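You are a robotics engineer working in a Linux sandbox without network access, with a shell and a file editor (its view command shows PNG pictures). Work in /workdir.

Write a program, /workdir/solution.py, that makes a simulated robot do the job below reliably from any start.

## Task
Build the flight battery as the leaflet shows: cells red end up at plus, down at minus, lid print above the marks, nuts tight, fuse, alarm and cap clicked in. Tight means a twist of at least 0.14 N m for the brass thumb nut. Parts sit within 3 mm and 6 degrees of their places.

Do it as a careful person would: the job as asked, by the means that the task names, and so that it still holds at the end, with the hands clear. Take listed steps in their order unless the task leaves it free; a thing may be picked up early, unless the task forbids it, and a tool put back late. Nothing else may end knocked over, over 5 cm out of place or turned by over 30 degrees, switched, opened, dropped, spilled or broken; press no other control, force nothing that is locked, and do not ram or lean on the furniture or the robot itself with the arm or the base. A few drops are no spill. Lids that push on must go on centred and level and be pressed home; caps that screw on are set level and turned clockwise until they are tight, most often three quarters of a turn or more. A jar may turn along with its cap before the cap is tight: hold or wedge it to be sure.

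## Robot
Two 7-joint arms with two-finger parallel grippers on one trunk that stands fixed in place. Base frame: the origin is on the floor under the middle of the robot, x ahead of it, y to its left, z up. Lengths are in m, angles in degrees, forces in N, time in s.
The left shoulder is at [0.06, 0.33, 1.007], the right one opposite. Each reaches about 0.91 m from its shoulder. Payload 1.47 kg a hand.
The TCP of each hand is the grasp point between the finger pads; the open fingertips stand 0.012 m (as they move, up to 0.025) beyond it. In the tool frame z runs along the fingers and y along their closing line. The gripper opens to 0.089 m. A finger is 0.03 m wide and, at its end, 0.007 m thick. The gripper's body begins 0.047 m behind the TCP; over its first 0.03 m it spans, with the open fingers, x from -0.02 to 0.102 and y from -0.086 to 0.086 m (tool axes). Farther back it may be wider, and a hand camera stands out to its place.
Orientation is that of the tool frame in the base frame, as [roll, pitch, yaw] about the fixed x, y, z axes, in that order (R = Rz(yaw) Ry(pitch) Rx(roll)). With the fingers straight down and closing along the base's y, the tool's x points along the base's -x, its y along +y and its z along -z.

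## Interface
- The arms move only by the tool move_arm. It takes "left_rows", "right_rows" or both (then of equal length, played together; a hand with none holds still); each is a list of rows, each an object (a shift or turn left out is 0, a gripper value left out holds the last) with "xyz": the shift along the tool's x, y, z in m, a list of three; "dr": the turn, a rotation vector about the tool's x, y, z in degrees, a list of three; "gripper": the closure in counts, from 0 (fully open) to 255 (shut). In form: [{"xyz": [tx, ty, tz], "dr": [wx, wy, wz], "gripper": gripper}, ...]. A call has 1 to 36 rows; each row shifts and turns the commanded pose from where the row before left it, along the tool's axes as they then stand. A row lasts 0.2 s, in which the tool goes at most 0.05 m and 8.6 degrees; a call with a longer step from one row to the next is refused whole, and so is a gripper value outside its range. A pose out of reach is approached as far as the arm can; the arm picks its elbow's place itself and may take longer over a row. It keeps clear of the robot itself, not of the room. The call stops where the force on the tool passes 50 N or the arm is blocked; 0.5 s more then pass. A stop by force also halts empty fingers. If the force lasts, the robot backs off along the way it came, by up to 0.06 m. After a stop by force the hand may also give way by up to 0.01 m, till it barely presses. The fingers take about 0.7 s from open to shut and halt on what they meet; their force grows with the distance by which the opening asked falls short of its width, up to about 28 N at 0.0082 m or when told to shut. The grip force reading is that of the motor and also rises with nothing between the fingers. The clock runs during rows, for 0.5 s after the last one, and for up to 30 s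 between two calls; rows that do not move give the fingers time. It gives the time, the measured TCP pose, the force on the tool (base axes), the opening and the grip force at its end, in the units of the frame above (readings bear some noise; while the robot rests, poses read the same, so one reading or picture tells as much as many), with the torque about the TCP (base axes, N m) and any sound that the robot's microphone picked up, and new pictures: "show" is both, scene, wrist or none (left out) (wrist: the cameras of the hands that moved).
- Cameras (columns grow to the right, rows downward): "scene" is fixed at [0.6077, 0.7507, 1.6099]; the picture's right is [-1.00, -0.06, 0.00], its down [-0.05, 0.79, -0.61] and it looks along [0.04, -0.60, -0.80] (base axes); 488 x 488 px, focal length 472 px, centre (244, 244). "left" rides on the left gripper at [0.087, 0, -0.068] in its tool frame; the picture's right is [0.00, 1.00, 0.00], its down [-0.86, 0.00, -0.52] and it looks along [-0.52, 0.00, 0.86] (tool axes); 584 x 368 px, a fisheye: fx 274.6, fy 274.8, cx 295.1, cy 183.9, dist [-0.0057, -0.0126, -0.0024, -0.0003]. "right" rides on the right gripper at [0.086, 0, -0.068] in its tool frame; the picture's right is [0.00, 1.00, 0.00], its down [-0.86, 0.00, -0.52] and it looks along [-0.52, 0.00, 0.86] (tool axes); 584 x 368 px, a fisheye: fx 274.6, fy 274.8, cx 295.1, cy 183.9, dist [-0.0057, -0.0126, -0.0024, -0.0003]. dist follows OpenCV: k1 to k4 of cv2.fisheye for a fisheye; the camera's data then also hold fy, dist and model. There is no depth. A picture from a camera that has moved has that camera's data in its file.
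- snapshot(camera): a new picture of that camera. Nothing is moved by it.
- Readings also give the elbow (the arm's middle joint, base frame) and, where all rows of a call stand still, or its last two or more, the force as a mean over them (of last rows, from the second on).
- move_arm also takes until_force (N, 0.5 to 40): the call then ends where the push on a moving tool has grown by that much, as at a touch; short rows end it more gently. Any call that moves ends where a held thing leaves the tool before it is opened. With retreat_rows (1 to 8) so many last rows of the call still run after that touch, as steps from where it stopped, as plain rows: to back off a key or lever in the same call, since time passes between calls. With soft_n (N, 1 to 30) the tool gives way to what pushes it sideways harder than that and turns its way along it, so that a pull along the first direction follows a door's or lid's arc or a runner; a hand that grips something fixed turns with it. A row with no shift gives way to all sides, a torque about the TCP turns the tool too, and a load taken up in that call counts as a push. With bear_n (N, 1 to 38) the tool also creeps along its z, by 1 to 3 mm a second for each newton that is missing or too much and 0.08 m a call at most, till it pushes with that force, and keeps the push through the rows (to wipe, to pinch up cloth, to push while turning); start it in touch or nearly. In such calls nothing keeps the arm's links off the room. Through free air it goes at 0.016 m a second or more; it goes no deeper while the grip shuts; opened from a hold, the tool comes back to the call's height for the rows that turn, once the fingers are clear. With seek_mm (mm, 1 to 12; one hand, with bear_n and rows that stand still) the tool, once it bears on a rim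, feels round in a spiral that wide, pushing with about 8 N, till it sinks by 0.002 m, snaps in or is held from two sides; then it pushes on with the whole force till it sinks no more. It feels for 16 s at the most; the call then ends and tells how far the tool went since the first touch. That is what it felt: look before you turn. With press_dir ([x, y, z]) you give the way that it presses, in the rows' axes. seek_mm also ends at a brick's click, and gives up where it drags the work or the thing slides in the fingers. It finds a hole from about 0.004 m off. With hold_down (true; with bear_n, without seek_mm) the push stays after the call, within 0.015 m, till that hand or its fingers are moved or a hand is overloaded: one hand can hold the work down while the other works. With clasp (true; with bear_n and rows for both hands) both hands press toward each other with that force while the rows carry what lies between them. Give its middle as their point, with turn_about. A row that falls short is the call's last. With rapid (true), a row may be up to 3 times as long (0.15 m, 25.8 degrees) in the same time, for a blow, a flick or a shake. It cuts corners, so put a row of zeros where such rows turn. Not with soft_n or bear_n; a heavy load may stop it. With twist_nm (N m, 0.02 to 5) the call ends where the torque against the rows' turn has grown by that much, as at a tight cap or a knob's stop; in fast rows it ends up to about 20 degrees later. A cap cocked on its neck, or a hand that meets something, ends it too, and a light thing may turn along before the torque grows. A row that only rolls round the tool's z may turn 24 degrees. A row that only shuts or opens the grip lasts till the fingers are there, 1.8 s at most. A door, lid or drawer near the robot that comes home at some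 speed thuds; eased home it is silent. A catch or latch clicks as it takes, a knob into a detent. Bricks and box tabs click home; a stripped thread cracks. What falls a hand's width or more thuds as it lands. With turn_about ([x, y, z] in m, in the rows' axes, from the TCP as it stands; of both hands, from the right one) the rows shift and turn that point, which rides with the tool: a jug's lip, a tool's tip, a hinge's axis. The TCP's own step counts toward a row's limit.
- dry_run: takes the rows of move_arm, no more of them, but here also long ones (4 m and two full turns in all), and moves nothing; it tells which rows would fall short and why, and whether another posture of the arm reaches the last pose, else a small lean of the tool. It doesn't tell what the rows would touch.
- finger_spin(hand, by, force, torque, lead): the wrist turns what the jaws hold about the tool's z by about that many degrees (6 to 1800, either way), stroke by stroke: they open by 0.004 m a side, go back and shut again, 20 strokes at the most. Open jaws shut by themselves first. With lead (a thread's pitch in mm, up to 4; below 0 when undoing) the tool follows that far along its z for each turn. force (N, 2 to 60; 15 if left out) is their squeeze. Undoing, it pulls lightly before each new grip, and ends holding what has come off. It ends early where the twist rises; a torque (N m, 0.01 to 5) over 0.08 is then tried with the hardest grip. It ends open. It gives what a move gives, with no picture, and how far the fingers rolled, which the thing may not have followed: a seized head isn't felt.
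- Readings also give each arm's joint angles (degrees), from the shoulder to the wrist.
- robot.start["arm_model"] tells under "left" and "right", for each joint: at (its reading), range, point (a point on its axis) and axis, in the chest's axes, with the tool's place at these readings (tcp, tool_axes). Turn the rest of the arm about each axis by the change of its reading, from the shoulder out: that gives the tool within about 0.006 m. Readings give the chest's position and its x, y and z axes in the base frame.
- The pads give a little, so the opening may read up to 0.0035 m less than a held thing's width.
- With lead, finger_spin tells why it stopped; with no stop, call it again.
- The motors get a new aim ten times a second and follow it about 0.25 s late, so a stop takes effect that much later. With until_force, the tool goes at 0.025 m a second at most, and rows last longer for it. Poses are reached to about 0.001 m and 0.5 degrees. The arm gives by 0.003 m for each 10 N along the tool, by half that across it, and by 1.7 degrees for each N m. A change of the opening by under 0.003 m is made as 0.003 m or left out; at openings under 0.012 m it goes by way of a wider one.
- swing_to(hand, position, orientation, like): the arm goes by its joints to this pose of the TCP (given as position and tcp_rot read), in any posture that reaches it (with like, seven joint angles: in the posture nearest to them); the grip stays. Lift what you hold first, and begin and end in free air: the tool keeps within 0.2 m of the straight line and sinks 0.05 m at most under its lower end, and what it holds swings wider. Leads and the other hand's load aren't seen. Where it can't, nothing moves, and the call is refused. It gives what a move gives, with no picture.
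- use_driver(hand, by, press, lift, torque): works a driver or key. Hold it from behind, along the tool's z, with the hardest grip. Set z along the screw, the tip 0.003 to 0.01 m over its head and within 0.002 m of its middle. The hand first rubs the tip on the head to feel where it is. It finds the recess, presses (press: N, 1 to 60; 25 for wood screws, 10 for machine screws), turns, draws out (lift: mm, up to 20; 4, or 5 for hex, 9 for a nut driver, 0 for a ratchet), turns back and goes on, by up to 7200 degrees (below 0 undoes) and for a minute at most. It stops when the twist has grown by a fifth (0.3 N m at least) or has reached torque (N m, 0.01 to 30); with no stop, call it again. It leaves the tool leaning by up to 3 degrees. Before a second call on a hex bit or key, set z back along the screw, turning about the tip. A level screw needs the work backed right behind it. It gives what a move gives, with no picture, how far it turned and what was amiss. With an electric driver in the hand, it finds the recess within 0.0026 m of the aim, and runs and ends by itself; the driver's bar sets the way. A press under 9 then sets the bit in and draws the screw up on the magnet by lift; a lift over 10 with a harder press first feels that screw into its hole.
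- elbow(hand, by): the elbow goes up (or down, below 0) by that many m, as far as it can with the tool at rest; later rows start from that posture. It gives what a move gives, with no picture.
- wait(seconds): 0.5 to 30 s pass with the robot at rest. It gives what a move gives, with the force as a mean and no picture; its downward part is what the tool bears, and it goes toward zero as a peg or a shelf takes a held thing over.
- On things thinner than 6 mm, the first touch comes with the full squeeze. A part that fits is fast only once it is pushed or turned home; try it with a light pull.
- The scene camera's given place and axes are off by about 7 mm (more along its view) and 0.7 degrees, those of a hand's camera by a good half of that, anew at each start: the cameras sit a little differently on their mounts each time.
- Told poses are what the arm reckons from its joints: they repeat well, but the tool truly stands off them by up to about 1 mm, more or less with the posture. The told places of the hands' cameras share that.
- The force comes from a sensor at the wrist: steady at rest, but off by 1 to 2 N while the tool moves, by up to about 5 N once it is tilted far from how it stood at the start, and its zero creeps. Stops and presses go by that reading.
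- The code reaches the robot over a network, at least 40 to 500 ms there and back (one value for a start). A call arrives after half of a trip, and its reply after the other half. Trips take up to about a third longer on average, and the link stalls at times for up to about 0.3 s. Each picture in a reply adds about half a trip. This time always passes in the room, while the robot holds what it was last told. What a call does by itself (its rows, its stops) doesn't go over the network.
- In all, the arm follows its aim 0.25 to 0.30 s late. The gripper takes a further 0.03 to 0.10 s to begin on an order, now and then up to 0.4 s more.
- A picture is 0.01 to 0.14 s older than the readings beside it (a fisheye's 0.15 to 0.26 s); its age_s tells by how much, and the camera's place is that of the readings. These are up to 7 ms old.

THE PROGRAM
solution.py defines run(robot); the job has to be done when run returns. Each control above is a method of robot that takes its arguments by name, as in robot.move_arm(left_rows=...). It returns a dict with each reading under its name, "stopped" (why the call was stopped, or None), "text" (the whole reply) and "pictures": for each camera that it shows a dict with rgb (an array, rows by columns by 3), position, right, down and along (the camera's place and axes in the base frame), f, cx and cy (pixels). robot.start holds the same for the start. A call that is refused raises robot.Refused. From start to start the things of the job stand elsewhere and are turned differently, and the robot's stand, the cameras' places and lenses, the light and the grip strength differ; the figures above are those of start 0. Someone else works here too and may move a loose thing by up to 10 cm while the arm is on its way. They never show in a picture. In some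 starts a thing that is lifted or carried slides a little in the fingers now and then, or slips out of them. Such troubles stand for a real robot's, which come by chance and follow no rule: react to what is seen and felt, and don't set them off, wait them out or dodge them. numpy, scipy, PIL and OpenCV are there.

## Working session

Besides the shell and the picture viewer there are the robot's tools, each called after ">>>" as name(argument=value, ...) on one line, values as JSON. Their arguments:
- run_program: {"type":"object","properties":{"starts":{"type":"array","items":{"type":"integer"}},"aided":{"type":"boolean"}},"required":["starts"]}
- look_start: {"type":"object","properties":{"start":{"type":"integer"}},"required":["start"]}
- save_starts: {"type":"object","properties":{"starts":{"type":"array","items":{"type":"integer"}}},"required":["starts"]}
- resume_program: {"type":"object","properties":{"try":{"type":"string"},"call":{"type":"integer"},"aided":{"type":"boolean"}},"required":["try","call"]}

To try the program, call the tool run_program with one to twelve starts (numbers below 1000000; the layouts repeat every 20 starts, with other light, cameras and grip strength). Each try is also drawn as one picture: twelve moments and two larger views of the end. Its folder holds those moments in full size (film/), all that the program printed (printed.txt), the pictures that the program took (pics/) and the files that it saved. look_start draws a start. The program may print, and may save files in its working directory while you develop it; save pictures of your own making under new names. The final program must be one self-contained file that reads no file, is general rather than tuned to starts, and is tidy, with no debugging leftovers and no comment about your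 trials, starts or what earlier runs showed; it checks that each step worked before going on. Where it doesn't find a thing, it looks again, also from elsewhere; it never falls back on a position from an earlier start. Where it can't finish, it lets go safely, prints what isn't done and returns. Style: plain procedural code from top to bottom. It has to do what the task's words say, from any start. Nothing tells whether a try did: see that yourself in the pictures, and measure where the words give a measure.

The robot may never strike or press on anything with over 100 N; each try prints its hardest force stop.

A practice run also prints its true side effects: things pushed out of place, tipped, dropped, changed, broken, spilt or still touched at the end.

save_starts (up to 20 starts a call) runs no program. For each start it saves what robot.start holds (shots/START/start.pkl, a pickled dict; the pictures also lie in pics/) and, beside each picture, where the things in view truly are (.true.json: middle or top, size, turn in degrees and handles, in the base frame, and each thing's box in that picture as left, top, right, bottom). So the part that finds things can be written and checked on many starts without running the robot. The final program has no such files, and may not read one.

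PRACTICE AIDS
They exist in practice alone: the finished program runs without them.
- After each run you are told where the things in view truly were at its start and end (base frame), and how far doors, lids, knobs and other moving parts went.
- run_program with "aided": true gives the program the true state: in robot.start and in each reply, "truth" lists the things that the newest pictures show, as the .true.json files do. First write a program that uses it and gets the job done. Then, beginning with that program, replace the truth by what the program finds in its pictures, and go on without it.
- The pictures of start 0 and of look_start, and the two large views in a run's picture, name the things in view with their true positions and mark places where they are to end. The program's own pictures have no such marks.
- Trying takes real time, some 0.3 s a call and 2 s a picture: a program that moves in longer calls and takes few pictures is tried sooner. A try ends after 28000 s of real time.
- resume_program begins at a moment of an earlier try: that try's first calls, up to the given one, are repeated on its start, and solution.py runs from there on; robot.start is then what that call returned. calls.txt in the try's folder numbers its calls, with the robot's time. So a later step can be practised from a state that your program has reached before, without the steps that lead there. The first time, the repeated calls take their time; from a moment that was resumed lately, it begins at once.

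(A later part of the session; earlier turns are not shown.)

```bash
cd /workdir/dev; cat src/e_grasps.py
```

```text
# ---------------------------------------------------------------- choosing grips

def pinch(spot, axis, width, depth, cost=0.0, fitting=True):
    """A place where the pads may bear on a part, and how far up the pads it should lie."""
    return {"spot": np.array(spot) * MM, "axis": axis, "width": width * MM, "depth": depth * MM,
            "cost": cost, "fitting": fitting}


PINCHES = {
    "base": [*[pinch((x, 0, 14), Y, 42, 5) for x in (-33, 33)], *[pinch((x, 0, 46), Y, 42, 7, 2) for x in (-87, 87)]],
    "rack": [pinch((0, -45, 14), axis, 31.2, 3) for axis in (X, Y)],
    "cell": [pinch((0, 0, z), Y, 21, 7) for z in (8, 62)],
    "grid": [pinch((0, 0, 6), Y, 28, 4), *[pinch((x, 0, 19), X, 22, 5, 2, False) for x in (-88, 88)]],
    "link": [pinch((0, 0, 11.5), Y, 5.6, 4), pinch((0, 0, 10), X, 18, 3.5, 1), pinch((0, 0, 0.6), X, 42, 4, 3, False)],
    "panel": [pinch((x, 0, 83), Y, 3, 6, abs(x) / 20) for x in (0, -42, 42)],
    "lid": [pinch((0, 0, 7), Y, 42, 5), pinch((SOCKETS["alarm"], 0, 17), X, 24, 2.2, 3, False)],
    "nut": [pinch((0, 0, 10), Y, 20, 5)],
    "fuse": [pinch((0, 0, 13), X, 29, 4, 0.3), pinch((0, 0, 13), Y, 8, 6), pinch((0, 0, 6.2), Z, 27.6, 3, 2, False)],
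    "alarm": [pinch((0, 0, 13), X, 23.6, 5, 0.3), pinch((0, 0, 13), Y, 13.6, 6), pinch((0, 0, 7.6), Z, 27.6, 4, 2, False)],
    "cap": [pinch((0, 0, 10), X, 18.6, 4, 0.3), pinch((0, 0, 10), Y, 10, 6), pinch((0, 0, 4.5), Z, 23, 3.5, 2, False)],
}
# These lift a long part however it lies, and leave room for the other hand to take it.
PASSING_PINCHES = {
    "grid": [hold for x in (-68, -45, 45, 68) for hold in
             (pinch((x, 0, 5), Y, 28, 4), *[pinch((x, y, 5), Z, 10, 5) for y in (-10, 10)])],
    "lid": [hold for x in (-70, -45, 45, 70) for hold in
            (pinch((x, 0, 6), Y, 42, 4), *[pinch((x, y, 6), Z, 12, 5) for y in (-16, 16)])],
    "panel": [pinch((0, 0, 44.5), Z, 89, 0.3),
              *[pinch((x, 0, z), Y, 3, 5) for x in (-73, 73) for z in (6, 44.5, 83)]],
}
# Where on the pad a pinch may lie: mm across it, the share of the pinch's depth, and a cost.
PAD_PLACES = [*[(across, share, abs(across + 1) / 12 + 1.5 * (1 - share))
                for across in (-11.5, -7, 0, 5, 9) for share in (1, 0.6)],
              (-13.5, 0.6, 2), (11, 0.6, 2), (-14.5, 0.35, 2.8), (12, 0.35, 2.8)]


@lru_cache(maxsize=None)
def grips_of(kind, passing=False):
    """All the tool's poses in a part's frame that put a pinch between the pads."""
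    grips = []
    choices = (PASSING_PINCHES[kind], range(0, 360, 15), PAD_PLACES[4:6]) if passing else (
        PINCHES[kind], range(0, 360, 6), PAD_PLACES)
    for hold, angle, (across, share, cost), sign in product(*choices, (1, -1)):
        along = turn(hold["axis"], angle) @ (Y if hold["axis"] is Z else -Z)
        rotation = np.c_[np.cross(sign * hold["axis"], along), sign * hold["axis"], along]
        position = hold["spot"] + rotation @ (-across * MM, 0, share * hold["depth"] - tip_at(hold["width"]))
        pose = frame(position, rotation)
        if gap(hand_shape(round(hold["width"] / MM) + 1), pose, shape_of(kind)["skin"], MM) > 0:
            fitting = hold["fitting"] and (kind != "nut" or angle == across == 0)
            grips.append({**hold, "kind": kind, "pose": pose, "cost": hold["cost"] + cost, "fitting": fitting})
    return grips


def symmetries(kind):
    """The turns that leave a part as it is."""
    step = {"cell": 15, "nut": 15, "base": 360, "lid": 360, "rack": 360}.get(kind, 180)
    return np.array([frame(rotation=turn(Z, angle)) for angle in range(0, 360, step)])


def pick_variants(thing):
    """The poses that a thing might as well have."""
    pose, kind = thing["pose"], thing["kind"]
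    if kind in ("cell", "nut"):
        pose = pose @ frame(rotation=turn(Z, np.degrees(np.arctan2(pose[2, 1], pose[2, 0])) if abs(pose[2, 2]) < 0.98
                                          else -np.degrees(np.arctan2(pose[1, 0], pose[0, 0])) * pose[2, 2]))
    elif kind == "panel" and pose[2, 2] < 0:
        pose = flipped(thing["shape"], pose, X, 180)
    return pose @ symmetries(kind)


def effort(hand, poses, width, approach=0.07 * Z):
    """A first cost for tool poses, from their lean and reach, also at the start of the approach to them.
    It is endless where a corner would be in the table."""
    tip = tip_at(width) / MM
    corners = np.array([(-15.5, 0, tip), (12.2, 0, tip), (15, 0, tip - 1.2), (118, 0, -56), (-63, 0, -78)]) * MM
    usable = ((poses[..., 2, :3] @ corners.T).min(-1) + poses[..., 2, 3] > TABLE) & (poses[..., 2, 2] < 0.05)
    costs, poses = np.full(usable.shape, np.inf), poses[usable]
    lean = np.degrees(np.arccos(np.clip(-poses[:, 2, 2], -1, 1)))
    reach = np.maximum(stretch(hand, poses), stretch(hand, frame(approach) @ poses))
    costs[usable] = np.where(reach < 0.988, (lean / 40) ** 1.5 + 20 * np.maximum(reach - 0.94, 0), np.inf)
    return costs


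def way_out(pose):
    """The direction nearest to straight up in which open fingers leave what is between them."""
    return unit(Z - pose[2, 1] * pose[:3, 1] - abs(pose[2, 1]) * pose[:3, 2])


def hand_room(width, pose, cloud, rises=(0,)):
    shape = hand_shape(round(width / MM))
    room = height_of(shape, pose)
    for rise in rises:
        if room > 0:
            room = min(room, gap(shape, shifted(pose, rise * way_out(pose)), cloud, 4 * MM))
    return room


def best_stand(hand, grip, poses, parts, cloud, costs, limit, approach=0.05 * Z):
    """The cheapest of the tool poses that the hand reaches, from the approach on, with room to open: its cost,
    index and opening. Each pose has the part's pose that goes with it."""
    best, skin = (limit, None, None), shape_of(grip["kind"])["skin"]
    order = np.argsort(costs)[:np.count_nonzero(costs < limit)][:120]
    order = order[height_of(hand_shape(round(grip["width"] / MM)), poses[order]) > 0.7 * MM] if len(order) else order
    for k in order[:12]:
        if costs[k] >= best[0] or hand_room(grip["width"], poses[k], cloud) < 0.5 * MM:
            continue
        with_part = np.r_[cloud, carry(parts[k], skin)]
        plays = np.array([2.5, 5, 8, 11]) * MM
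        rooms = np.array([hand_room(grip["width"] + 2 * play, poses[k], with_part, (0, 0.008, 0.02, 0.04)) for play in plays])
        rooms = np.minimum(rooms[:-1], 3 * MM) * np.where(rooms[1:] > 0.5 * MM, 1, 0.5)
        room, play = max(zip(rooms, plays), key=lambda pair: pair[0] + 0.1 * pair[1])
        cost = costs[k] + 0.4 * (3 - room / MM)
        angles = posture(hand, poses[k]) if room > 0.5 * MM and cost < best[0] else None
        if (angles is not None and cost + strain(angles) < best[0] and arm_gap(hand, angles, cloud) > 0.01
                and (above := posture(hand, shifted(poses[k], approach))) is not None and np.abs(above - angles).max() < 90):
            best = cost + strain(angles), k, grip["width"] + 2 * play
    return best


def is_alike(one, other):
    twist = twist_between(one["pose"], other["pose"])
    return one["kind"] == other["kind"] and np.linalg.norm(twist[:3]) < 0.02 and np.linalg.norm(twist[3:]) < 20 * DEGREE


def disfavour(hand, grip):
    return sum(1.5 for old in shunned if old["hand"] == hand and is_alike(old["grip"], grip))


def plan_transfer(thing, goals, goal_costs, way_in=None, riders=()):
    """The best hand and grip to take a thing, with its riders, and set it at one of the goals, or None. A part
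    that is to be fitted there has a way in, and needs a grip that is good for that."""
    starts = pick_variants(thing)
    fitting, approach = way_in is not None, 0.07 * Z if way_in is None else way_in
    cosines = (np.einsum("sij,gij->sg", starts[:, :3, :3], goals[:, :3, :3]) - 1) / 2
    turning = np.maximum(np.arccos(np.clip(cosines, -1, 1)) / DEGREE - 35, 0) / 90
    cloud, staying, options = cloud_of(all_but(thing)), cloud_of(all_but(thing, *riders)), []
    for hand, grip in product(HANDS, grips_of(thing["kind"])):
        picks = effort(hand, starts @ grip["pose"], grip["width"]) + grip["cost"]
        if picks.min() < np.inf and (grip["fitting"] or not fitting):
            picks += disfavour(hand, grip)
            places = effort(hand, goals @ grip["pose"], grip["width"], approach) + goal_costs
            least = (turning + places).min(1)
            options.append(((picks + least).min(), hand, grip, picks, places, least))
    best, plan = 40, None
    for bound, hand, grip, picks, places, least in sorted(options, key=lambda option: option[0]):
        if bound > best - 0.4:
            break
        taking = partial(best_stand, hand, grip, starts @ grip["pose"], [thing["pose"]] * len(starts), cloud)
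        cost, start, _ = taking(picks + least, best)
        if start is None:
            continue
        cost, goal, release = best_stand(hand, grip, goals @ grip["pose"], goals, staying,
                                         places + turning[start], best - cost + least[start], approach)
        if goal is None:
            continue
        cost, start, opening = taking(picks + cost + turning[:, goal] - turning[start, goal], best)
        if start is not None:
            best, plan = cost, {"hand": hand, "grip": grip, "opening": opening, "release": release, "cost": cost,
                                "pick": inverse(thing["pose"]) @ starts[start] @ grip["pose"], "goal": goals[goal]}
    return plan


def resting_places(thing, rotations, spots, margin, others):
    """For each rotation and spot, the pose in which a thing rests there on the bare table or a bare board,
    and the room that it has, where that is over the margin."""
    shape, boards = thing["shape"], [other for other in others if other["kind"] in BOARDS]
    holders = cloud_of(boards)
    cloud = np.r_[cloud_of(other for other in others if other["kind"] not in BOARDS),
                  holders[holders[:, 2] > TABLE + 11 * MM]]
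    for rotation, spot in product(rotations, spots):
        pose = frame((*spot, TABLE), rotation) @ frame(-shape["middle"])
        corners = carry(pose, shape["corners"])
        level = TABLE if corners[:, 0].min() > FRONT and np.abs(corners[:, 1]).max() < 0.56 else np.nan
        for board in boards:
            plate = board["shape"]["blocks"][0]
            beyond = (np.abs(carry(inverse(board["pose"]), corners)[:, :2]) - plate["half"][:2]).max(1)
            level += 2 * plate["half"][2] if beyond.max() < -5 * MM else 0 if beyond.min() > 8 * MM else np.nan
        pose = shifted(pose, (level - corners[:, 2].min()) * Z)
        if np.isfinite(level) and (room := gap(shape, pose, cloud, 0.07)) > margin:
            yield pose, room


def staging_goals(thing, pose, up):
    """Ways to let go of a thing so that it comes to rest as in this pose, turned any way, with their costs.
    A side that should be up and is not had best point at the robot: a leaning hand can take it from there.
    A plug does not stay upright."""
    shape, goals, costs = thing["shape"], [], []
    middle = frame(carry(pose, shape["middle"]))
    turns = np.array([middle @ frame(rotation=turn(Z, yaw)) @ inverse(middle)
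                      for yaw in range(0, 360, 20 if is_small(thing) else 180)])
    lean = {"link": 30, "nut": 12, "cell": 5}.get(thing["kind"], 0) * (pose[2, :3] @ up > 0.9)
    for axis, angle in [(X, 0), *product((X, Y), (-lean / 2, lean / 2, -lean, lean) if lean else ())]:
        leaning = flipped(shape, pose, axis, angle)
        upright_cost = 20 if thing["kind"] in SOCKETS else 1.5 * abs(angle) / max(lean, 1)
        for drop in (0, 3, 6) if pose[2, :3] @ up > 0.9 else (0, 3, 6, 10):
            poses = turns @ shifted(leaning, (drop * MM - height_of(shape, leaning)) * Z)
            ups = poses[:, :3, :3] @ up
            goals += list(poses)
            costs += list(np.where(ups[:, 2] > 0.9, upright_cost, 10 + 6 * (ups[:, 0] > -0.7)) + drop / 4)
    return goals, np.array(costs)


def staging_choices(thing, up, target, keep_off=0.0):
    """Goals for a thing with the wanted side up, or else on its side, at a few free places in front of the robot,
    and their costs. Places with room beside the target are best."""
    long, goals, costs = not is_small(thing), [], []
    spots = [spot for spot in product(np.arange(0.55, 0.75, 0.03), np.arange(-0.54, 0.55, 0.03))
             if np.linalg.norm(spot - target[:2]) > keep_off]
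    side = X if thing["kind"] in ("cell", "nut") else Y
    stays_up = long or (thing["pose"][2, :3] @ up > 0.8 and thing["kind"] not in SOCKETS)

    def price(pose, room):
        crosses = over_pack(np.linspace(thing["pose"], pose, 20)[:, :3, 3]).any()
        return (3 * abs(pose[1, 3] - target[1]) + 5 * abs(pose[0, 3] - 0.57) + 25 * (0.07 - room)
                + 3 * (apart(pose, thing["pose"]) < 0.05) + crosses)

    for rest in [up] if stays_up else [up, side, -side]:
        rotations = [turn(Z, yaw) @ turn_onto(rest, Z) for yaw in ((50, 70, 90, 110, 130) if long else (0,))]
        places, kept = resting_places(thing, rotations, spots, 0.012 if long else 0.025, all_but(thing)), []
        for pose, room in sorted(places, key=lambda place: price(*place)):
            if len(kept) < (14 if long else 5) and all(apart(pose, other) > (0.06 if long else 0.13) for other in kept):
                kept.append(pose)
                more_goals, more_costs = staging_goals(thing, pose, up)
                goals, costs = goals + more_goals, np.r_[costs, more_costs + price(pose, room)]
    require(goals, f"there is no room to set the {thing['kind']} down")
    return np.array(goals), costs


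def plan_staging(thing, up, goals, way_in):
    """A plan to set a part down, or None, and whether the part can be fitted from there or stood up."""
    stages, costs = staging_choices(thing, up, goals[0][:3, 3])
    before, tried = thing["pose"], []
    upright = (stages[:, 2, :3] @ up > 0.9) & (thing["kind"] not in SOCKETS)
    while len(tried) < 6 and (plan := plan_transfer(thing, stages, costs)):
        thing["pose"] = settled(thing["shape"], plan["goal"])
        sequel = plan_transfer(thing, goals, np.zeros(len(goals)), way_in) or (
            thing["pose"][2, :3] @ up < 0.9 and upright.any() and plan_transfer(thing, stages[upright], costs[upright]))
        thing["pose"] = before
        if sequel:
            return plan, True
        tried.append(plan)
        costs = np.where([sameness(thing["kind"], stage, plan["goal"]) < 0.03 for stage in stages], np.inf, costs)
    return tried[0] if tried else None, False


def plans_at(hand, thing, grips, poses, approach):
    """Ways for a hand to hold a thing in one of these poses: two at most for each pinch, either way round."""
    cloud, plans = cloud_of(all_but(thing)), []
    costs = [effort(hand, poses @ grip["pose"], grip["width"], approach) + grip["cost"] for grip in grips]
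    for k in np.argsort([cost.min() for cost in costs]):
        grip = grips[k]
        rivals = [plan["grip"] for plan in plans
                  if plan["grip"]["spot"] is grip["spot"] and plan["grip"]["pose"][:3, 1] @ grip["pose"][:3, 1] > 0]
        if len(rivals) < 2 and not any(is_alike(rival, grip) for rival in rivals):
            cost, best, opening = best_stand(hand, grip, poses @ grip["pose"], poses, cloud, costs[k], 9, approach)
            if best is not None:
                plans.append({"hand": hand, "grip": grip, "goal": poses[best], "opening": opening, "release": opening,
                              "cost": cost + disfavour(hand, grip)})
    return plans


def meeting_for(thing, plans):
    """A pose in the air in which two hands can hold a thing as their plans say, or None."""
    one, other = (plan["grip"]["pose"] for plan in plans)
    shapes = [hand_shape(round(plan["opening"] / MM)) for plan in plans]
    for back, ahead in ((0.04, 0), (0.02, 0), (0, 0), (0, 0.02), (0, 0.04)):
        if gap(shapes[0], one @ frame(-back * Z), carry(other @ frame(-ahead * Z), shapes[1]["skin"])) < 5 * MM:
            return None
    poses = np.array([frame(spot, turn(Z, yaw) @ turn(X, roll)) @ frame(-thing["shape"]["middle"])
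                      for spot in product((0.55, 0.62, 0.69), (-0.25, -0.15, 0, 0.15, 0.25), (0.92, 0.98))
                      for yaw, roll in product(range(0, 360, 30), range(0, 360, 15))])
    costs = 3 * over_pack(poses[:, :3, 3]) + 10 * (poses[:, 2, 3] - TABLE)
    for plan in plans:
        stands = poses @ plan["grip"]["pose"]
        costs += effort(plan["hand"], stands, plan["opening"]) + 6 * side_of(plan["hand"]) * stands[:, 1, 2]
    cloud, found = cloud_of(all_but(thing)), []
    for k in np.argsort(costs)[:min(np.isfinite(costs).sum(), 80)]:
        stands = [poses[k] @ plan["grip"]["pose"] for plan in plans]
        arms = [(plan["hand"], posture(plan["hand"], stand)) for plan, stand in zip(plans, stands)]
        if all(angles is not None and min(gap(shape, stand, cloud), height_of(shape, stand)) > 0.03
               for (_, angles), shape, stand in zip(arms, shapes, stands)):
            if arm_gap(*arms[0], np.r_[cloud, arm_skin(*arms[1])]) > 0.02 and arm_gap(*arms[1], cloud) > 0.02:
                found.append((costs[k] + sum(strain(angles) for _, angles in arms), k))
    return poses[min(found)[1]] if found else None


def plan_handover(thing, goals, way_in):
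    """Plans for one hand to lift a long part and for the other to fit it, and the pose in which it changes
    hands. None if there are none."""
    kind, pairs = thing["kind"], []
    for hand in HANDS:
        pairs += product(plans_at(hand, thing, grips_of(kind, True), pick_variants(thing), 0.07 * Z),
                         plans_at(OTHER[hand], thing, [grip for grip in grips_of(kind) if grip["fitting"]], goals, way_in))
    for first, second in sorted(pairs, key=lambda pair: pair[0]["cost"] + pair[1]["cost"]):
        if (meeting := meeting_for(thing, (first, second))) is not None:
            return ({**first, "pick": inverse(thing["pose"]) @ first["goal"] @ first["grip"]["pose"]},
                    {**second, "pick": second["grip"]["pose"]}, meeting)
    return None
```

```bash
cd /workdir/dev; cat src/g_task.py
```

```text
# ---------------------------------------------------------------- the base

def read_marks(base, views):
    """Which wells are marked plus, from -x on, once the base's pose has the marks toward -y. None if unseen."""
    patch = np.moveaxis(np.mgrid[-7:7.1:1, -21:-20, 3:15.1:1], 0, -1).reshape(-1, 3) * MM
    for view, angle in product(views, (0, 180)):
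        pose = base["pose"] @ frame(rotation=turn(Z, angle))
        points = carry(pose, patch + np.outer(WELLS, X)[:, None] * MM)
        eye, pixels = view["camera"][:3, 3], pixels_of(view, points)
        if (unit(eye - pose[:3, 3]) @ pose[:3, 1] < -0.35 and in_picture(view, pixels).all()
                and not blocked(eye, points.reshape(-1, 3), all_but(base) + view["hands"]).any()):
            red, green, _ = np.moveaxis(np.log(sample(view["rgb"], pixels) + 8.0), 2, 0)
            mark = green < np.median(green) - 0.2
            if (mark.mean(1) > 0.04).all():
                base["pose"] = pose
                return list(((red - green - np.median(red - green)) * mark).sum(1) / mark.sum(1) > 0.1)
    return None


def find_marks(robot):
    """Looks at the base's long sides in turn until its marks are read, and begins the pack with it."""
    base, = require(of_kind("base"), "the base is not to be seen")
    spot = carry(base["pose"], 0.01 * Z)
    for side, hand in product(sorted((base["pose"][:3, 1], -base["pose"][:3, 1]), key=lambda side: side[0]), HANDS):
        marks = spot + 0.023 * side + np.outer(WELLS, base["pose"][:3, 0]) * MM
        park(robot, OTHER[hand])
        if take_viewpoint(robot, hand, viewpoints(hand, spot, 0.18, lambda sights: -8 * sights @ unit(side + 0.7 * Z),
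                                                  marks, things)):
            views = pictures(robot, hand)
            require(is_there([base], views, PACK_DOUBT, 0.42), "the base is not where it was")
            if plus := read_marks(base, views):
                base["fitted"] = None
                return plus
    raise Setback("the base's marks are not to be seen")


def site_for(base):
    """The best pose for the base, crosswise in front of the robot where both hands reach all of it,
    and the small parts that lie in the way there."""
    small = [thing for thing in things if is_small(thing)]
    places = resting_places(base, [turn(Z, yaw) for yaw in range(50, 131, 10)],
                            list(product(np.arange(0.565, 0.63, 0.015), np.arange(-0.09, 0.091, 0.015))),
                            0.008, all_but(base, *small))
    best, site = np.inf, (None, [])
    for pose, room in places:
        cost = np.linalg.norm(pose[:2, 3] - (0.61, 0)) + 0.08 * abs(pose[0, 0]) - min(room, 0.04)
        if cost < best:
            rooms = [gap(base["shape"], pose, cloud_of([thing]), 0.05) for thing in small]
            cost += sum(0.06 if room < 0.028 else 0.05 - room for room in rooms)
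            if cost < best:
                best, site = cost, (pose, [thing for thing, room in zip(small, rooms) if room < 0.028])
    return site


def bring_base_near(robot):
    base, = require(of_kind("base"), "the base is not to be seen")
    pose, in_the_way = site_for(base)
    require(pose is not None, "there is no room for the base")
    for thing in in_the_way:
        views = inspect(robot, thing)
        transfer(robot, thing, views, plan_transfer(thing, *staging_choices(thing, Z, pose[:3, 3], 0.17)))
    views, goals = inspect(robot, base), np.array([pose, pose @ frame(rotation=turn(Z, 180))])
    transfer(robot, base, views, plan_transfer(base, goals, np.zeros(2)))
    inspect(robot, base)
    return True


# ---------------------------------------------------------------- the rack

def borne_by(rack):
    plate = rack["shape"]["blocks"][0]
    return [thing for thing in all_but(rack)
            if (np.abs(carry(inverse(rack["pose"]), middle_of(thing))) < plate["half"])[:2].all()]


def slide_rack(robot, rack, cost_of):
    homes.setdefault("rack", rack["pose"])
    require(slide(robot, rack, borne_by(rack), cost_of), "the rack cannot be slid")


def draw_rack_near(robot, panel):
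    """Slides the rack nearer if it holds this panel out of an upright hand's reach: a leaning hand would wedge
    the panel in its holder. Gives whether it did."""
    rack, = require(of_kind("rack"), "the rack is not to be seen")
    upright = [thing for thing in borne_by(rack) if thing["kind"] == "panel" and abs(thing["pose"][2, 2]) > 0.95]
    if not any(thing is panel for thing in upright) or beyond_reach(middle_of(panel)) < 6 * MM:
        return False
    slide_rack(robot, rack, lambda shift: np.linalg.norm(shift) + sum(
        5 * beyond_reach(middle_of(thing) + shift) for thing in upright))
    return True


def put_rack_back(robot):
    """Gives whether the rack lies where it did; if not, slides it there."""
    rack, = require(of_kind("rack"), "the rack is not to be seen")
    home = homes.get("rack", rack["pose"])
    if apart(rack["pose"], home) < 0.02:
        return True
    slide_rack(robot, rack, lambda shift: apart(shifted(rack["pose"], shift), home))
    return False


# ---------------------------------------------------------------- fitting

# How high over its seat a part is set right on its way in, in mm; the last is just over the rim that takes it.
STATIONS = {"cell": (76, 17), "grid": (55,), "link": (10,), "panel": (54,), "lid": (30,), "nut": (18,),
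            "fuse": (13,), "alarm": (11,), "cap": (12,)}
# How high over its seat a part stays until it is spun or pressed home.
PROUD = {"nut": 4 * MM, "fuse": 4.5 * MM, "alarm": 2 * MM, "cap": 2 * MM}
# How much higher than that it has surely passed the last rim, where that is more than 2.3 mm.
PAST_RIM = {"cell": 6 * MM, "panel": 7 * MM}
PITCH = 0.8 * MM
TIGHT = 0.2  # N m


def seat(kind, host, x, y, z, inverted=False):
    return {"kind": kind, "host": host, "pose": frame(np.array([x, y, z]) * MM, turn(Y, 180 * inverted))}


def seats_of(plus):
    """The parts' places in the leaflet's order, each on the part that takes it."""
    return [*[seat("cell", "base", x, 0, 6 if up else 76, not up) for x, up in zip(WELLS, plus)],
            seat("grid", "base", 0, 0, 71), *[seat("link", "grid", x, 0, 5) for x in WINDOWS],
            *[seat("panel", "base", 0, y, 7) for y in (-16.2, 16.2)], seat("lid", "base", 0, 0, 96),
            *[seat("nut", "lid", x, 0, 12) for x in (-STUD, STUD)],
            *[seat(plug, "lid", x, 0, 20) for plug, x in SOCKETS.items()]]


def over(place, local, height):
    """The pose that high over a seat, for a part whose pose on its host is given."""
    return shifted(host_of(place)["pose"] @ local, height * Z)


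def side_step(place):
    """Where a long part is held while it is set right, so that it does not hide the pack from its hand's camera."""
    across = host_of(place)["pose"][:3, 1]
    if place["kind"] == "panel":
        return across * place["pose"][1, 3]
    return across * np.sign(across[0]) * 0.04 * (place["kind"] in ("grid", "lid"))


def watch(robot, hand, place, local):
    """Brings the other hand's camera to where it sees the held part and its seat from the side."""
    thing, other = holding[hand]["thing"], OTHER[hand]
    height = STATIONS[thing["kind"]][-1] * MM
    marks = carry(over(place, local, height), thing["shape"]["skin"])
    if thing["kind"] != "panel":
        marks = marks[marks[:, 2] < marks[:, 2].min() + 0.012]
    marks = marks[::max(len(marks) // 30, 1)]
    spot, stand = marks.mean(0) + 0.01 * Z, tool_for(hand, over(place, local, height))
    working = [{**hand_thing(hand), "pose": shifted(stand, shift)} for shift in (side_step(place), 0 * Z, -height * Z)]
    own = unit(((stand @ CAMERA)[:3, 3] - spot) * (1, 1, 0))

    def wish(sights):
        return 3 * np.abs(sights[:, 2] - 0.5) + 5 * (unit(sights * (1, 1, 0)) @ own) ** 2

    return take_viewpoint(robot, other, viewpoints(other, spot, 0.15 + 0.3 * thing["shape"]["radius"], wish, marks,
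                                                   all_but(thing) + working[:1], working))


def follow_studs(views):
    """Moves the pack by what the tips of its studs show, in pictures that have just been measured."""
    before = of_kind("base")[0]["pose"]
    studs, views = new_thing("studs", before), [{**view, "camera": view["refined"]} for view in views]
    (good, count), = measure([[studs]], views, [spread((0.7, 0.7, 0.1), 0.03)], [spread(0.02, 0.01)] * len(views), (3, 2, 2))
    for thing in things:
        if "fitted" in thing and good > 0.4 * count:
            thing["pose"] = studs["pose"] @ inverse(before) @ thing["pose"]


def misfit(thing, goal):
    """How far aside of a goal the worst corner of a thing is."""
    corners = thing["shape"]["corners"]
    return np.linalg.norm((carry(thing["pose"], corners) - carry(goal, corners))[:, :2], axis=1).max()


def align(robot, hands, place, local, height):
    """Measures the held part against the pack, and moves it until it stands right at that height."""
    hand, kind = hands[0], place["kind"]
    thing, grip = holding[hand]["thing"], holding[hand]["grip"]
    for again in range(4):
        goal = shifted(over(place, local, height), side_step(place))
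        if again and misfit(thing, goal) < 1.5 * MM:
            break
        require(not move(robot, hand, tool_for(hand, goal), pace=8 * MM), "the hand met something")
        views = pictures(robot, *hands)
        shares = measure_held(hand, views, [pack_with(host_of(place))], [PACK_DOUBT])
        require(shares[0] > 0.3, f"the {kind} is not to be seen in the fingers")
        require(shares[1] > 0.4, "the pack is not where it was")
        if kind in ("grid", "lid", "nut"):
            follow_studs(views)
        require(hand_room(grip["width"] + 2 * MM, tool_for(hand, over(place, local, 0)), cloud_of(all_but(thing))) > -MM,
                f"the {kind} has slid too far in the fingers")


def offer(robot, hand, place, local):
    """Carries the held part to the pack, high enough to miss it if it has been shifted, and then down to just
    over its seat. Gives the hands whose cameras watch it."""
    thing, heights = holding[hand]["thing"], np.array(STATIONS[place["kind"]]) * MM
    for again in (False, True):
        goal = shifted(over(place, local, heights[0]), side_step(place))
        extra = max(0.14 - height_of(thing["shape"], goal), 0.02)
        behind = max(host_of(place)["pose"][0, 3] + 0.04 - goal[0, 3], 0) * X * (place["kind"] == "panel")
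        stand = tool_for(hand, goal)
        require(any(travel(robot, hand, raised(hand, shifted(stand, shift), height))
                    for shift, height in ((behind, extra), (0, extra), (0, extra + 0.03), (0, 0.015))),
                "there is no clear way to the pack")
        if again or is_there(pack_with(), pictures(robot, hand), PACK_DOUBT):
            break
        find_pack(look_over_table(robot, 0))
    if behind.any():
        move(robot, hand, shifted(stand, (tool(hand)[2, 3] - stand[2, 3]) * Z))
    hands = (hand, OTHER[hand]) if watch(robot, hand, place, local) else (hand,)
    align(robot, hands, place, local, heights[0] + 0.012)
    if len(heights) > 1:
        move(robot, hand, tool_for(hand, over(place, local, heights[0])), pace=5 * MM)
        require(not move(robot, hand, tool_for(hand, over(place, local, heights[1])), pace=4 * MM, until_force=5),
                f"the {place['kind']} met something on its way in")
    return hands


def height_over(thing, place):
    return thing["pose"][2, 3] - over(place, place["pose"], 0)[2, 3]


def has_snapped():
    return any("snap" in sound or "click" in sound for sound in sounds)


def press(robot, hand, home, rim, most):
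    """Pushes a plug down, harder step by step, till it snaps in or stays as high as a rim. The arm bends aside
    under the load and would tip the pack, so each step gives way to that. Gives how high over its home the tool got."""
    aim = commanded(hand)
    unloaded = np.array(note(robot.wait(seconds=0.5))[hand + "_contact_force"])
    for _ in range(40):
        force, height = readings[hand + "_contact_force"] - unloaded, tool(hand)[2, 3] - home
        if has_snapped() or force[2] > (9 if height > rim else most) or height < -2.5 * MM:
            break
        aims[hand], aim = aim, shifted(aim, np.r_[0.25 * force[:2], -1.2] * MM)
        move(robot, hand, aim)
    aims[hand] = aim
    move(robot, hand, tool(hand), pace=3 * MM)
    return height


def lower_in(robot, hands, place, local):
    """Lowers the held part into its place, trying a little aside where it meets a rim."""
    hand, kind = hands[0], place["kind"]
    height, rest = STATIONS[kind][-1] * MM, PROUD.get(kind, 0)
    rim = rest + PAST_RIM.get(kind, 2.3 * MM)
    steps = host_of(place)["pose"][:3, :3] * (1.35 if kind == "panel" else 0.45, 0.45, 0) * MM
    for attempt in range(14):
        if attempt % 2 == 0:
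            align(robot, hands, place, local, height)
        aside = steps @ turn(Z, 137 * attempt) @ X * (max(attempt - 1, 0) / 2) ** 0.7
        stand = shifted(tool_for(hand, over(place, local, height)), aside)
        move(robot, hand, stand, pace=8 * MM)
        move(robot, hand, shifted(stand, (rest - height - 3 * MM) * Z), pace=max(MM, height / 33), until_force=4)
        left = height_over(holding[hand]["thing"], place)
        if kind in SOCKETS:
            left = press(robot, hand, stand[2, 3] - height, rim, 26)
        if left < rim:
            return
        move(robot, hand, stand, pace=4 * MM)
    raise Setback(f"the {kind} does not go in")


def sits(thing, place, views, doubts, proud=0.0):
    """Measures a part that has been let go. Gives whether it stands straight on its seat, or up to so much higher."""
    height = np.clip(height_over(thing, place), 0, proud)
    pack, middle = pack_with(host_of(place)), frame(thing["shape"]["middle"])
    thing["pose"] = over(place, place["pose"], height)
    (good, count), _ = measure([[thing], pack], views, [spread(1.5, 2), PACK_DOUBT], doubts[:len(views)], WIDE_REACHES)
    error = twist_between(over(place, place["pose"], 0) @ middle, thing["pose"] @ middle)
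    return (good > 0.4 * count and np.linalg.norm(error[:2]) < 2.5 * MM and np.linalg.norm(error[3:]) < 6 * DEGREE
            and -2.5 * MM < height_over(thing, place) < proud + 2.3 * MM)


def seen_to_sit(robot, thing, place, proud=0.0):
    return sits(thing, place, close_views(robot, thing, 2), [spread(1, 0.3)] * 2, proud)


# ---------------------------------------------------------------- making fast

def stand_over(robot, thing, place, height, opening):
    """Brings the handier arm upright over a part that stands in its place. Gives that hand, and the tool pose
    that has the fingertips so high over the part's lower end."""
    along = host_of(place)["pose"][:3, 0]
    heading, spot = np.degrees(np.arctan2(along[1], along[0])), thing["pose"][:3, 3] + (height + 0.07) * Z
    poses = [frame(spot, pointing(heading + angle, 0)) for angle in (0, 180)]
    options = [(strain(angles) + 3 * stretch(hand, pose), hand, pose) for hand, pose in product(HANDS, poses)
               if (angles := posture(hand, pose)) is not None]
    for _, hand, pose in sorted(options, key=lambda option: option[0]):
        park(robot, OTHER[hand])
        set_opening(robot, hand, 0.06)
        if travel(robot, hand, pose):
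            proud = np.clip(height_over(thing, place), 0, PROUD[thing["kind"]])
            require(sits(thing, place, pictures(robot, hand), VIEW_DOUBTS, PROUD[thing["kind"]]),
                    f"the {thing['kind']} is not in its place")
            set_opening(robot, hand, opening)
            stand = frame(over(place, place["pose"], proud + height + tip_at(opening))[:3, 3], pose[:3, :3])
            move(robot, hand, shifted(stand, 0.02 * Z), pace=0.01)
            return hand, stand
    raise Setback("there is no clear way to the pack")


def spin(robot, nut, place, degrees):
    """Spins a nut on its stud by so much at the most. Gives whether it came tight."""
    hand, stand = stand_over(robot, nut, place, 6 * MM, 0.036)
    reached, tight = feel_way(robot, hand, stand) < 2 * MM, False
    aims.pop(hand, None)
    while reached and degrees > 100 and not tight:
        reply = note(robot.finger_spin(hand=hand, by=min(degrees, 1080), force=15, torque=TIGHT, lead=PITCH / MM))
        degrees -= min(degrees, 1080)
        tight = "rose to the torque" in (reply["stopped"] or "")
    let_go(robot, hand, 0.036)
    require(reached, "the fingers do not get round the nut")
    return tight


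def run_down(robot, nut, place):
    """Spins a nut nearly down to the lid, as one tight nut alone would lever the lid's other end up.
    Gives whether it went down."""
    for _ in range(3):
        if height_over(nut, place) > 1.8 * MM:
            spin(robot, nut, place, 360 * (min(height_over(nut, place), PROUD["nut"]) - 0.8 * MM) / PITCH)
            nut["pose"] = over(place, place["pose"], 1.5 * MM)
            require(seen_to_sit(robot, nut, place, PROUD["nut"]), "the nut is not on its stud")
    return height_over(nut, place) < 2.5 * MM


def tighten_nuts(robot):
    one, other = of_kind("nut")
    for nut in (one, other, one):
        require(spin(robot, nut, nut["fitted"], 2160), "a nut does not come tight")
    return all(seen_to_sit(robot, nut, nut["fitted"]) for nut in (one, other))


def press_home(robot, plug, place):
    """Pushes a plug down with the shut fingertips. Gives whether it snapped in."""
    hand, stand = stand_over(robot, plug, place, plug["shape"]["edges"][0][:, 2].max(), 0)
    home = stand[2, 3] - np.clip(height_over(plug, place), 0, PROUD[plug["kind"]])
    move(robot, hand, stand, pace=1 * MM, until_force=4)
    press(robot, hand, home, np.inf, 36)
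    rise(robot, hand, 0.04)
    return has_snapped()


def make_fast(robot, thing, place):
    """Spins or presses home what needs it, and takes the part into the pack."""
    kind = thing["kind"]
    if kind == "nut":
        thing["placed"] = run_down(robot, thing, place)
        require(thing["placed"], "the nut does not take the thread")
    elif kind in SOCKETS:
        thing["placed"] = has_snapped() or press_home(robot, thing, place)
        require(thing["placed"], f"the {kind} does not click in")
        thing["pose"] = over(place, place["pose"], 0)
    thing["fitted"] = place
    return True


# ---------------------------------------------------------------- the job

def insert(robot, plan, place, local):
    """Fits the held part and looks whether it sits. One that slips out over its seat is looked for there first."""
    hand, kind = plan["hand"], place["kind"]
    thing = holding[hand]["thing"]
    try:
        hands = offer(robot, hand, place, local)
        lower_in(robot, hands, place, local)
    except Setback:
        if hand not in holding and misfit(thing, over(place, local, 0)) < 8 * MM:
            things.append({**thing, "pose": over(place, local, PROUD.get(kind, 0))})
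        raise
    let_go(robot, hand, plan["release"])
    require(kind in SOCKETS and has_snapped() or sits(thing, place, pictures(robot, *hands), VIEW_DOUBTS, PROUD.get(kind, 0)),
            f"the {kind} does not sit in its place")


def advance(robot, place):
    """Takes the handiest loose part for a seat and fits it, or sets it where a better grip can be had.
    Gives whether the seat is filled."""
    kind, up, host = place["kind"], place["pose"][2, :3], host_of(place)["pose"]
    loose = require([thing for thing in of_kind(kind) if "fitted" not in thing], f"no loose {kind} is to be seen")
    thing = min(loose, key=lambda thing: angle_between(thing["pose"][2, :3], up) / 100 + middle_of(thing)[0]
                + 0.1 * thing.get("tries", 0) - 9 * over_pack(middle_of(thing)))
    thing["tries"], thing["up"], before = thing.get("tries", 0) + 1, up, thing["pose"]
    if thing.pop("placed", True) and sameness(kind, before, host @ place["pose"]) < 0.012:
        if seen_to_sit(robot, thing, place, PROUD.get(kind, 0)):
            return make_fast(robot, thing, place)
        thing["pose"] = before
    if kind == "panel" and draw_rack_near(robot, thing):
        return False
    views, goals = inspect(robot, thing), host @ place["pose"] @ symmetries(kind)
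    way_in = side_step(place) + (STATIONS[kind][0] + 25) * MM * Z
    fallen = not is_small(thing) and (abs(thing["pose"][2, 2]) < 0.95 if kind == "panel" else thing["pose"][2, 2] < 0.7)
    plan = plan_transfer(thing, goals, np.zeros(len(goals)), way_in)
    staging, promising = (None, False) if plan or fallen else plan_staging(thing, up, goals, way_in)
    if plan:
        pick(robot, thing, plan, views)
    elif not promising and not is_small(thing) and (plans := plan_handover(thing, goals, way_in)):
        hand_over(robot, thing, views, *plans)
        plan = plans[1]
    else:
        if staging:
            transfer(robot, thing, views, staging)
        elif not make_room(robot, thing):
            drag(robot, thing)
        thing["tries"] -= 2
        return False
    insert(robot, plan, place, inverse(host) @ plan["goal"])
    return make_fast(robot, thing, place)


def free_hands(robot):
    """Sets down what is held and withdraws both arms."""
    for hand in HANDS:
        if hand in holding:
            put_away(robot, hand)
    for hand in HANDS:
        if not is_parked(hand):
            travel(robot, hand, raised(hand, tool(hand), 0.05), False)
    for hand in HANDS * 2:
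        park(robot, hand)


def persist(robot, step, *arguments):
    """Repeats a step until it gives its result. After a setback the hands are freed and the table is looked
    over again, each time from a little elsewhere."""
    trouble = None
    shunned.clear()
    for attempt in range(20):
        try:
            if trouble:
                free_hands(robot)
                take_stock(robot, 0.035 * (attempt % 3 - 1))
                trouble = None
            if result := step(robot, *arguments):
                return result
        except (Setback, robot.Refused) as setback:
            trouble = setback
    raise Setback(trouble or "it does not get any further")


def get_bearings(robot):
    """Finds how the cameras sit, and then what lies on the table."""
    free_hands(robot)
    for hand in HANDS:
        require(hand in mounts or calibrate_camera(robot, hand), f"the {hand} camera does not show its fingers")
    for aside in (0, 0.035, -0.035):
        if any(len(of_kind(kind)) < count for kind, count in STOCK.items()):
            take_stock(robot, aside)
    return True


def check_plug(robot, plug):
    """Gives whether a plug is seen to be home still, if need be after another push."""
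    if seen_to_sit(robot, plug, plug["fitted"]):
        return True
    sounds.clear()
    return press_home(robot, plug, plug["fitted"])


def build(robot, seats):
    last_nut = [place for place in seats if place["kind"] == "nut"][-1]
    for place in seats:
        if not any(thing.get("fitted") is place for thing in things):
            persist(robot, advance, place)
            if place is last_nut:
                persist(robot, tighten_nuts)
    persist(robot, put_rack_back)
    for kind in SOCKETS:
        persist(robot, check_plug, *of_kind(kind))


def run(robot):
    note(robot.start)
    try:
        persist(robot, get_bearings)
        persist(robot, bring_base_near)
        build(robot, seats_of(persist(robot, find_marks)))
    except Setback as setback:
        fitted = [thing["kind"] for thing in pack_parts()]
        missing = [f"{count - fitted.count(kind)} {kind}" for kind, count in STOCK.items()
                   if kind not in BOARDS and fitted.count(kind) < count]
        print(f"Not done: {setback}. Still to fit: {', '.join(missing) or 'nothing'}.")
    for _ in range(2):
        try:
            return free_hands(robot)
        except Setback:
            for hand in list(holding):
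                feel_way(robot, hand, shifted(tool(hand), -0.2 * Z), 3)
                let_go(robot, hand, min(readings[hand + "_gripper_width"] + 0.012, OPEN))
```

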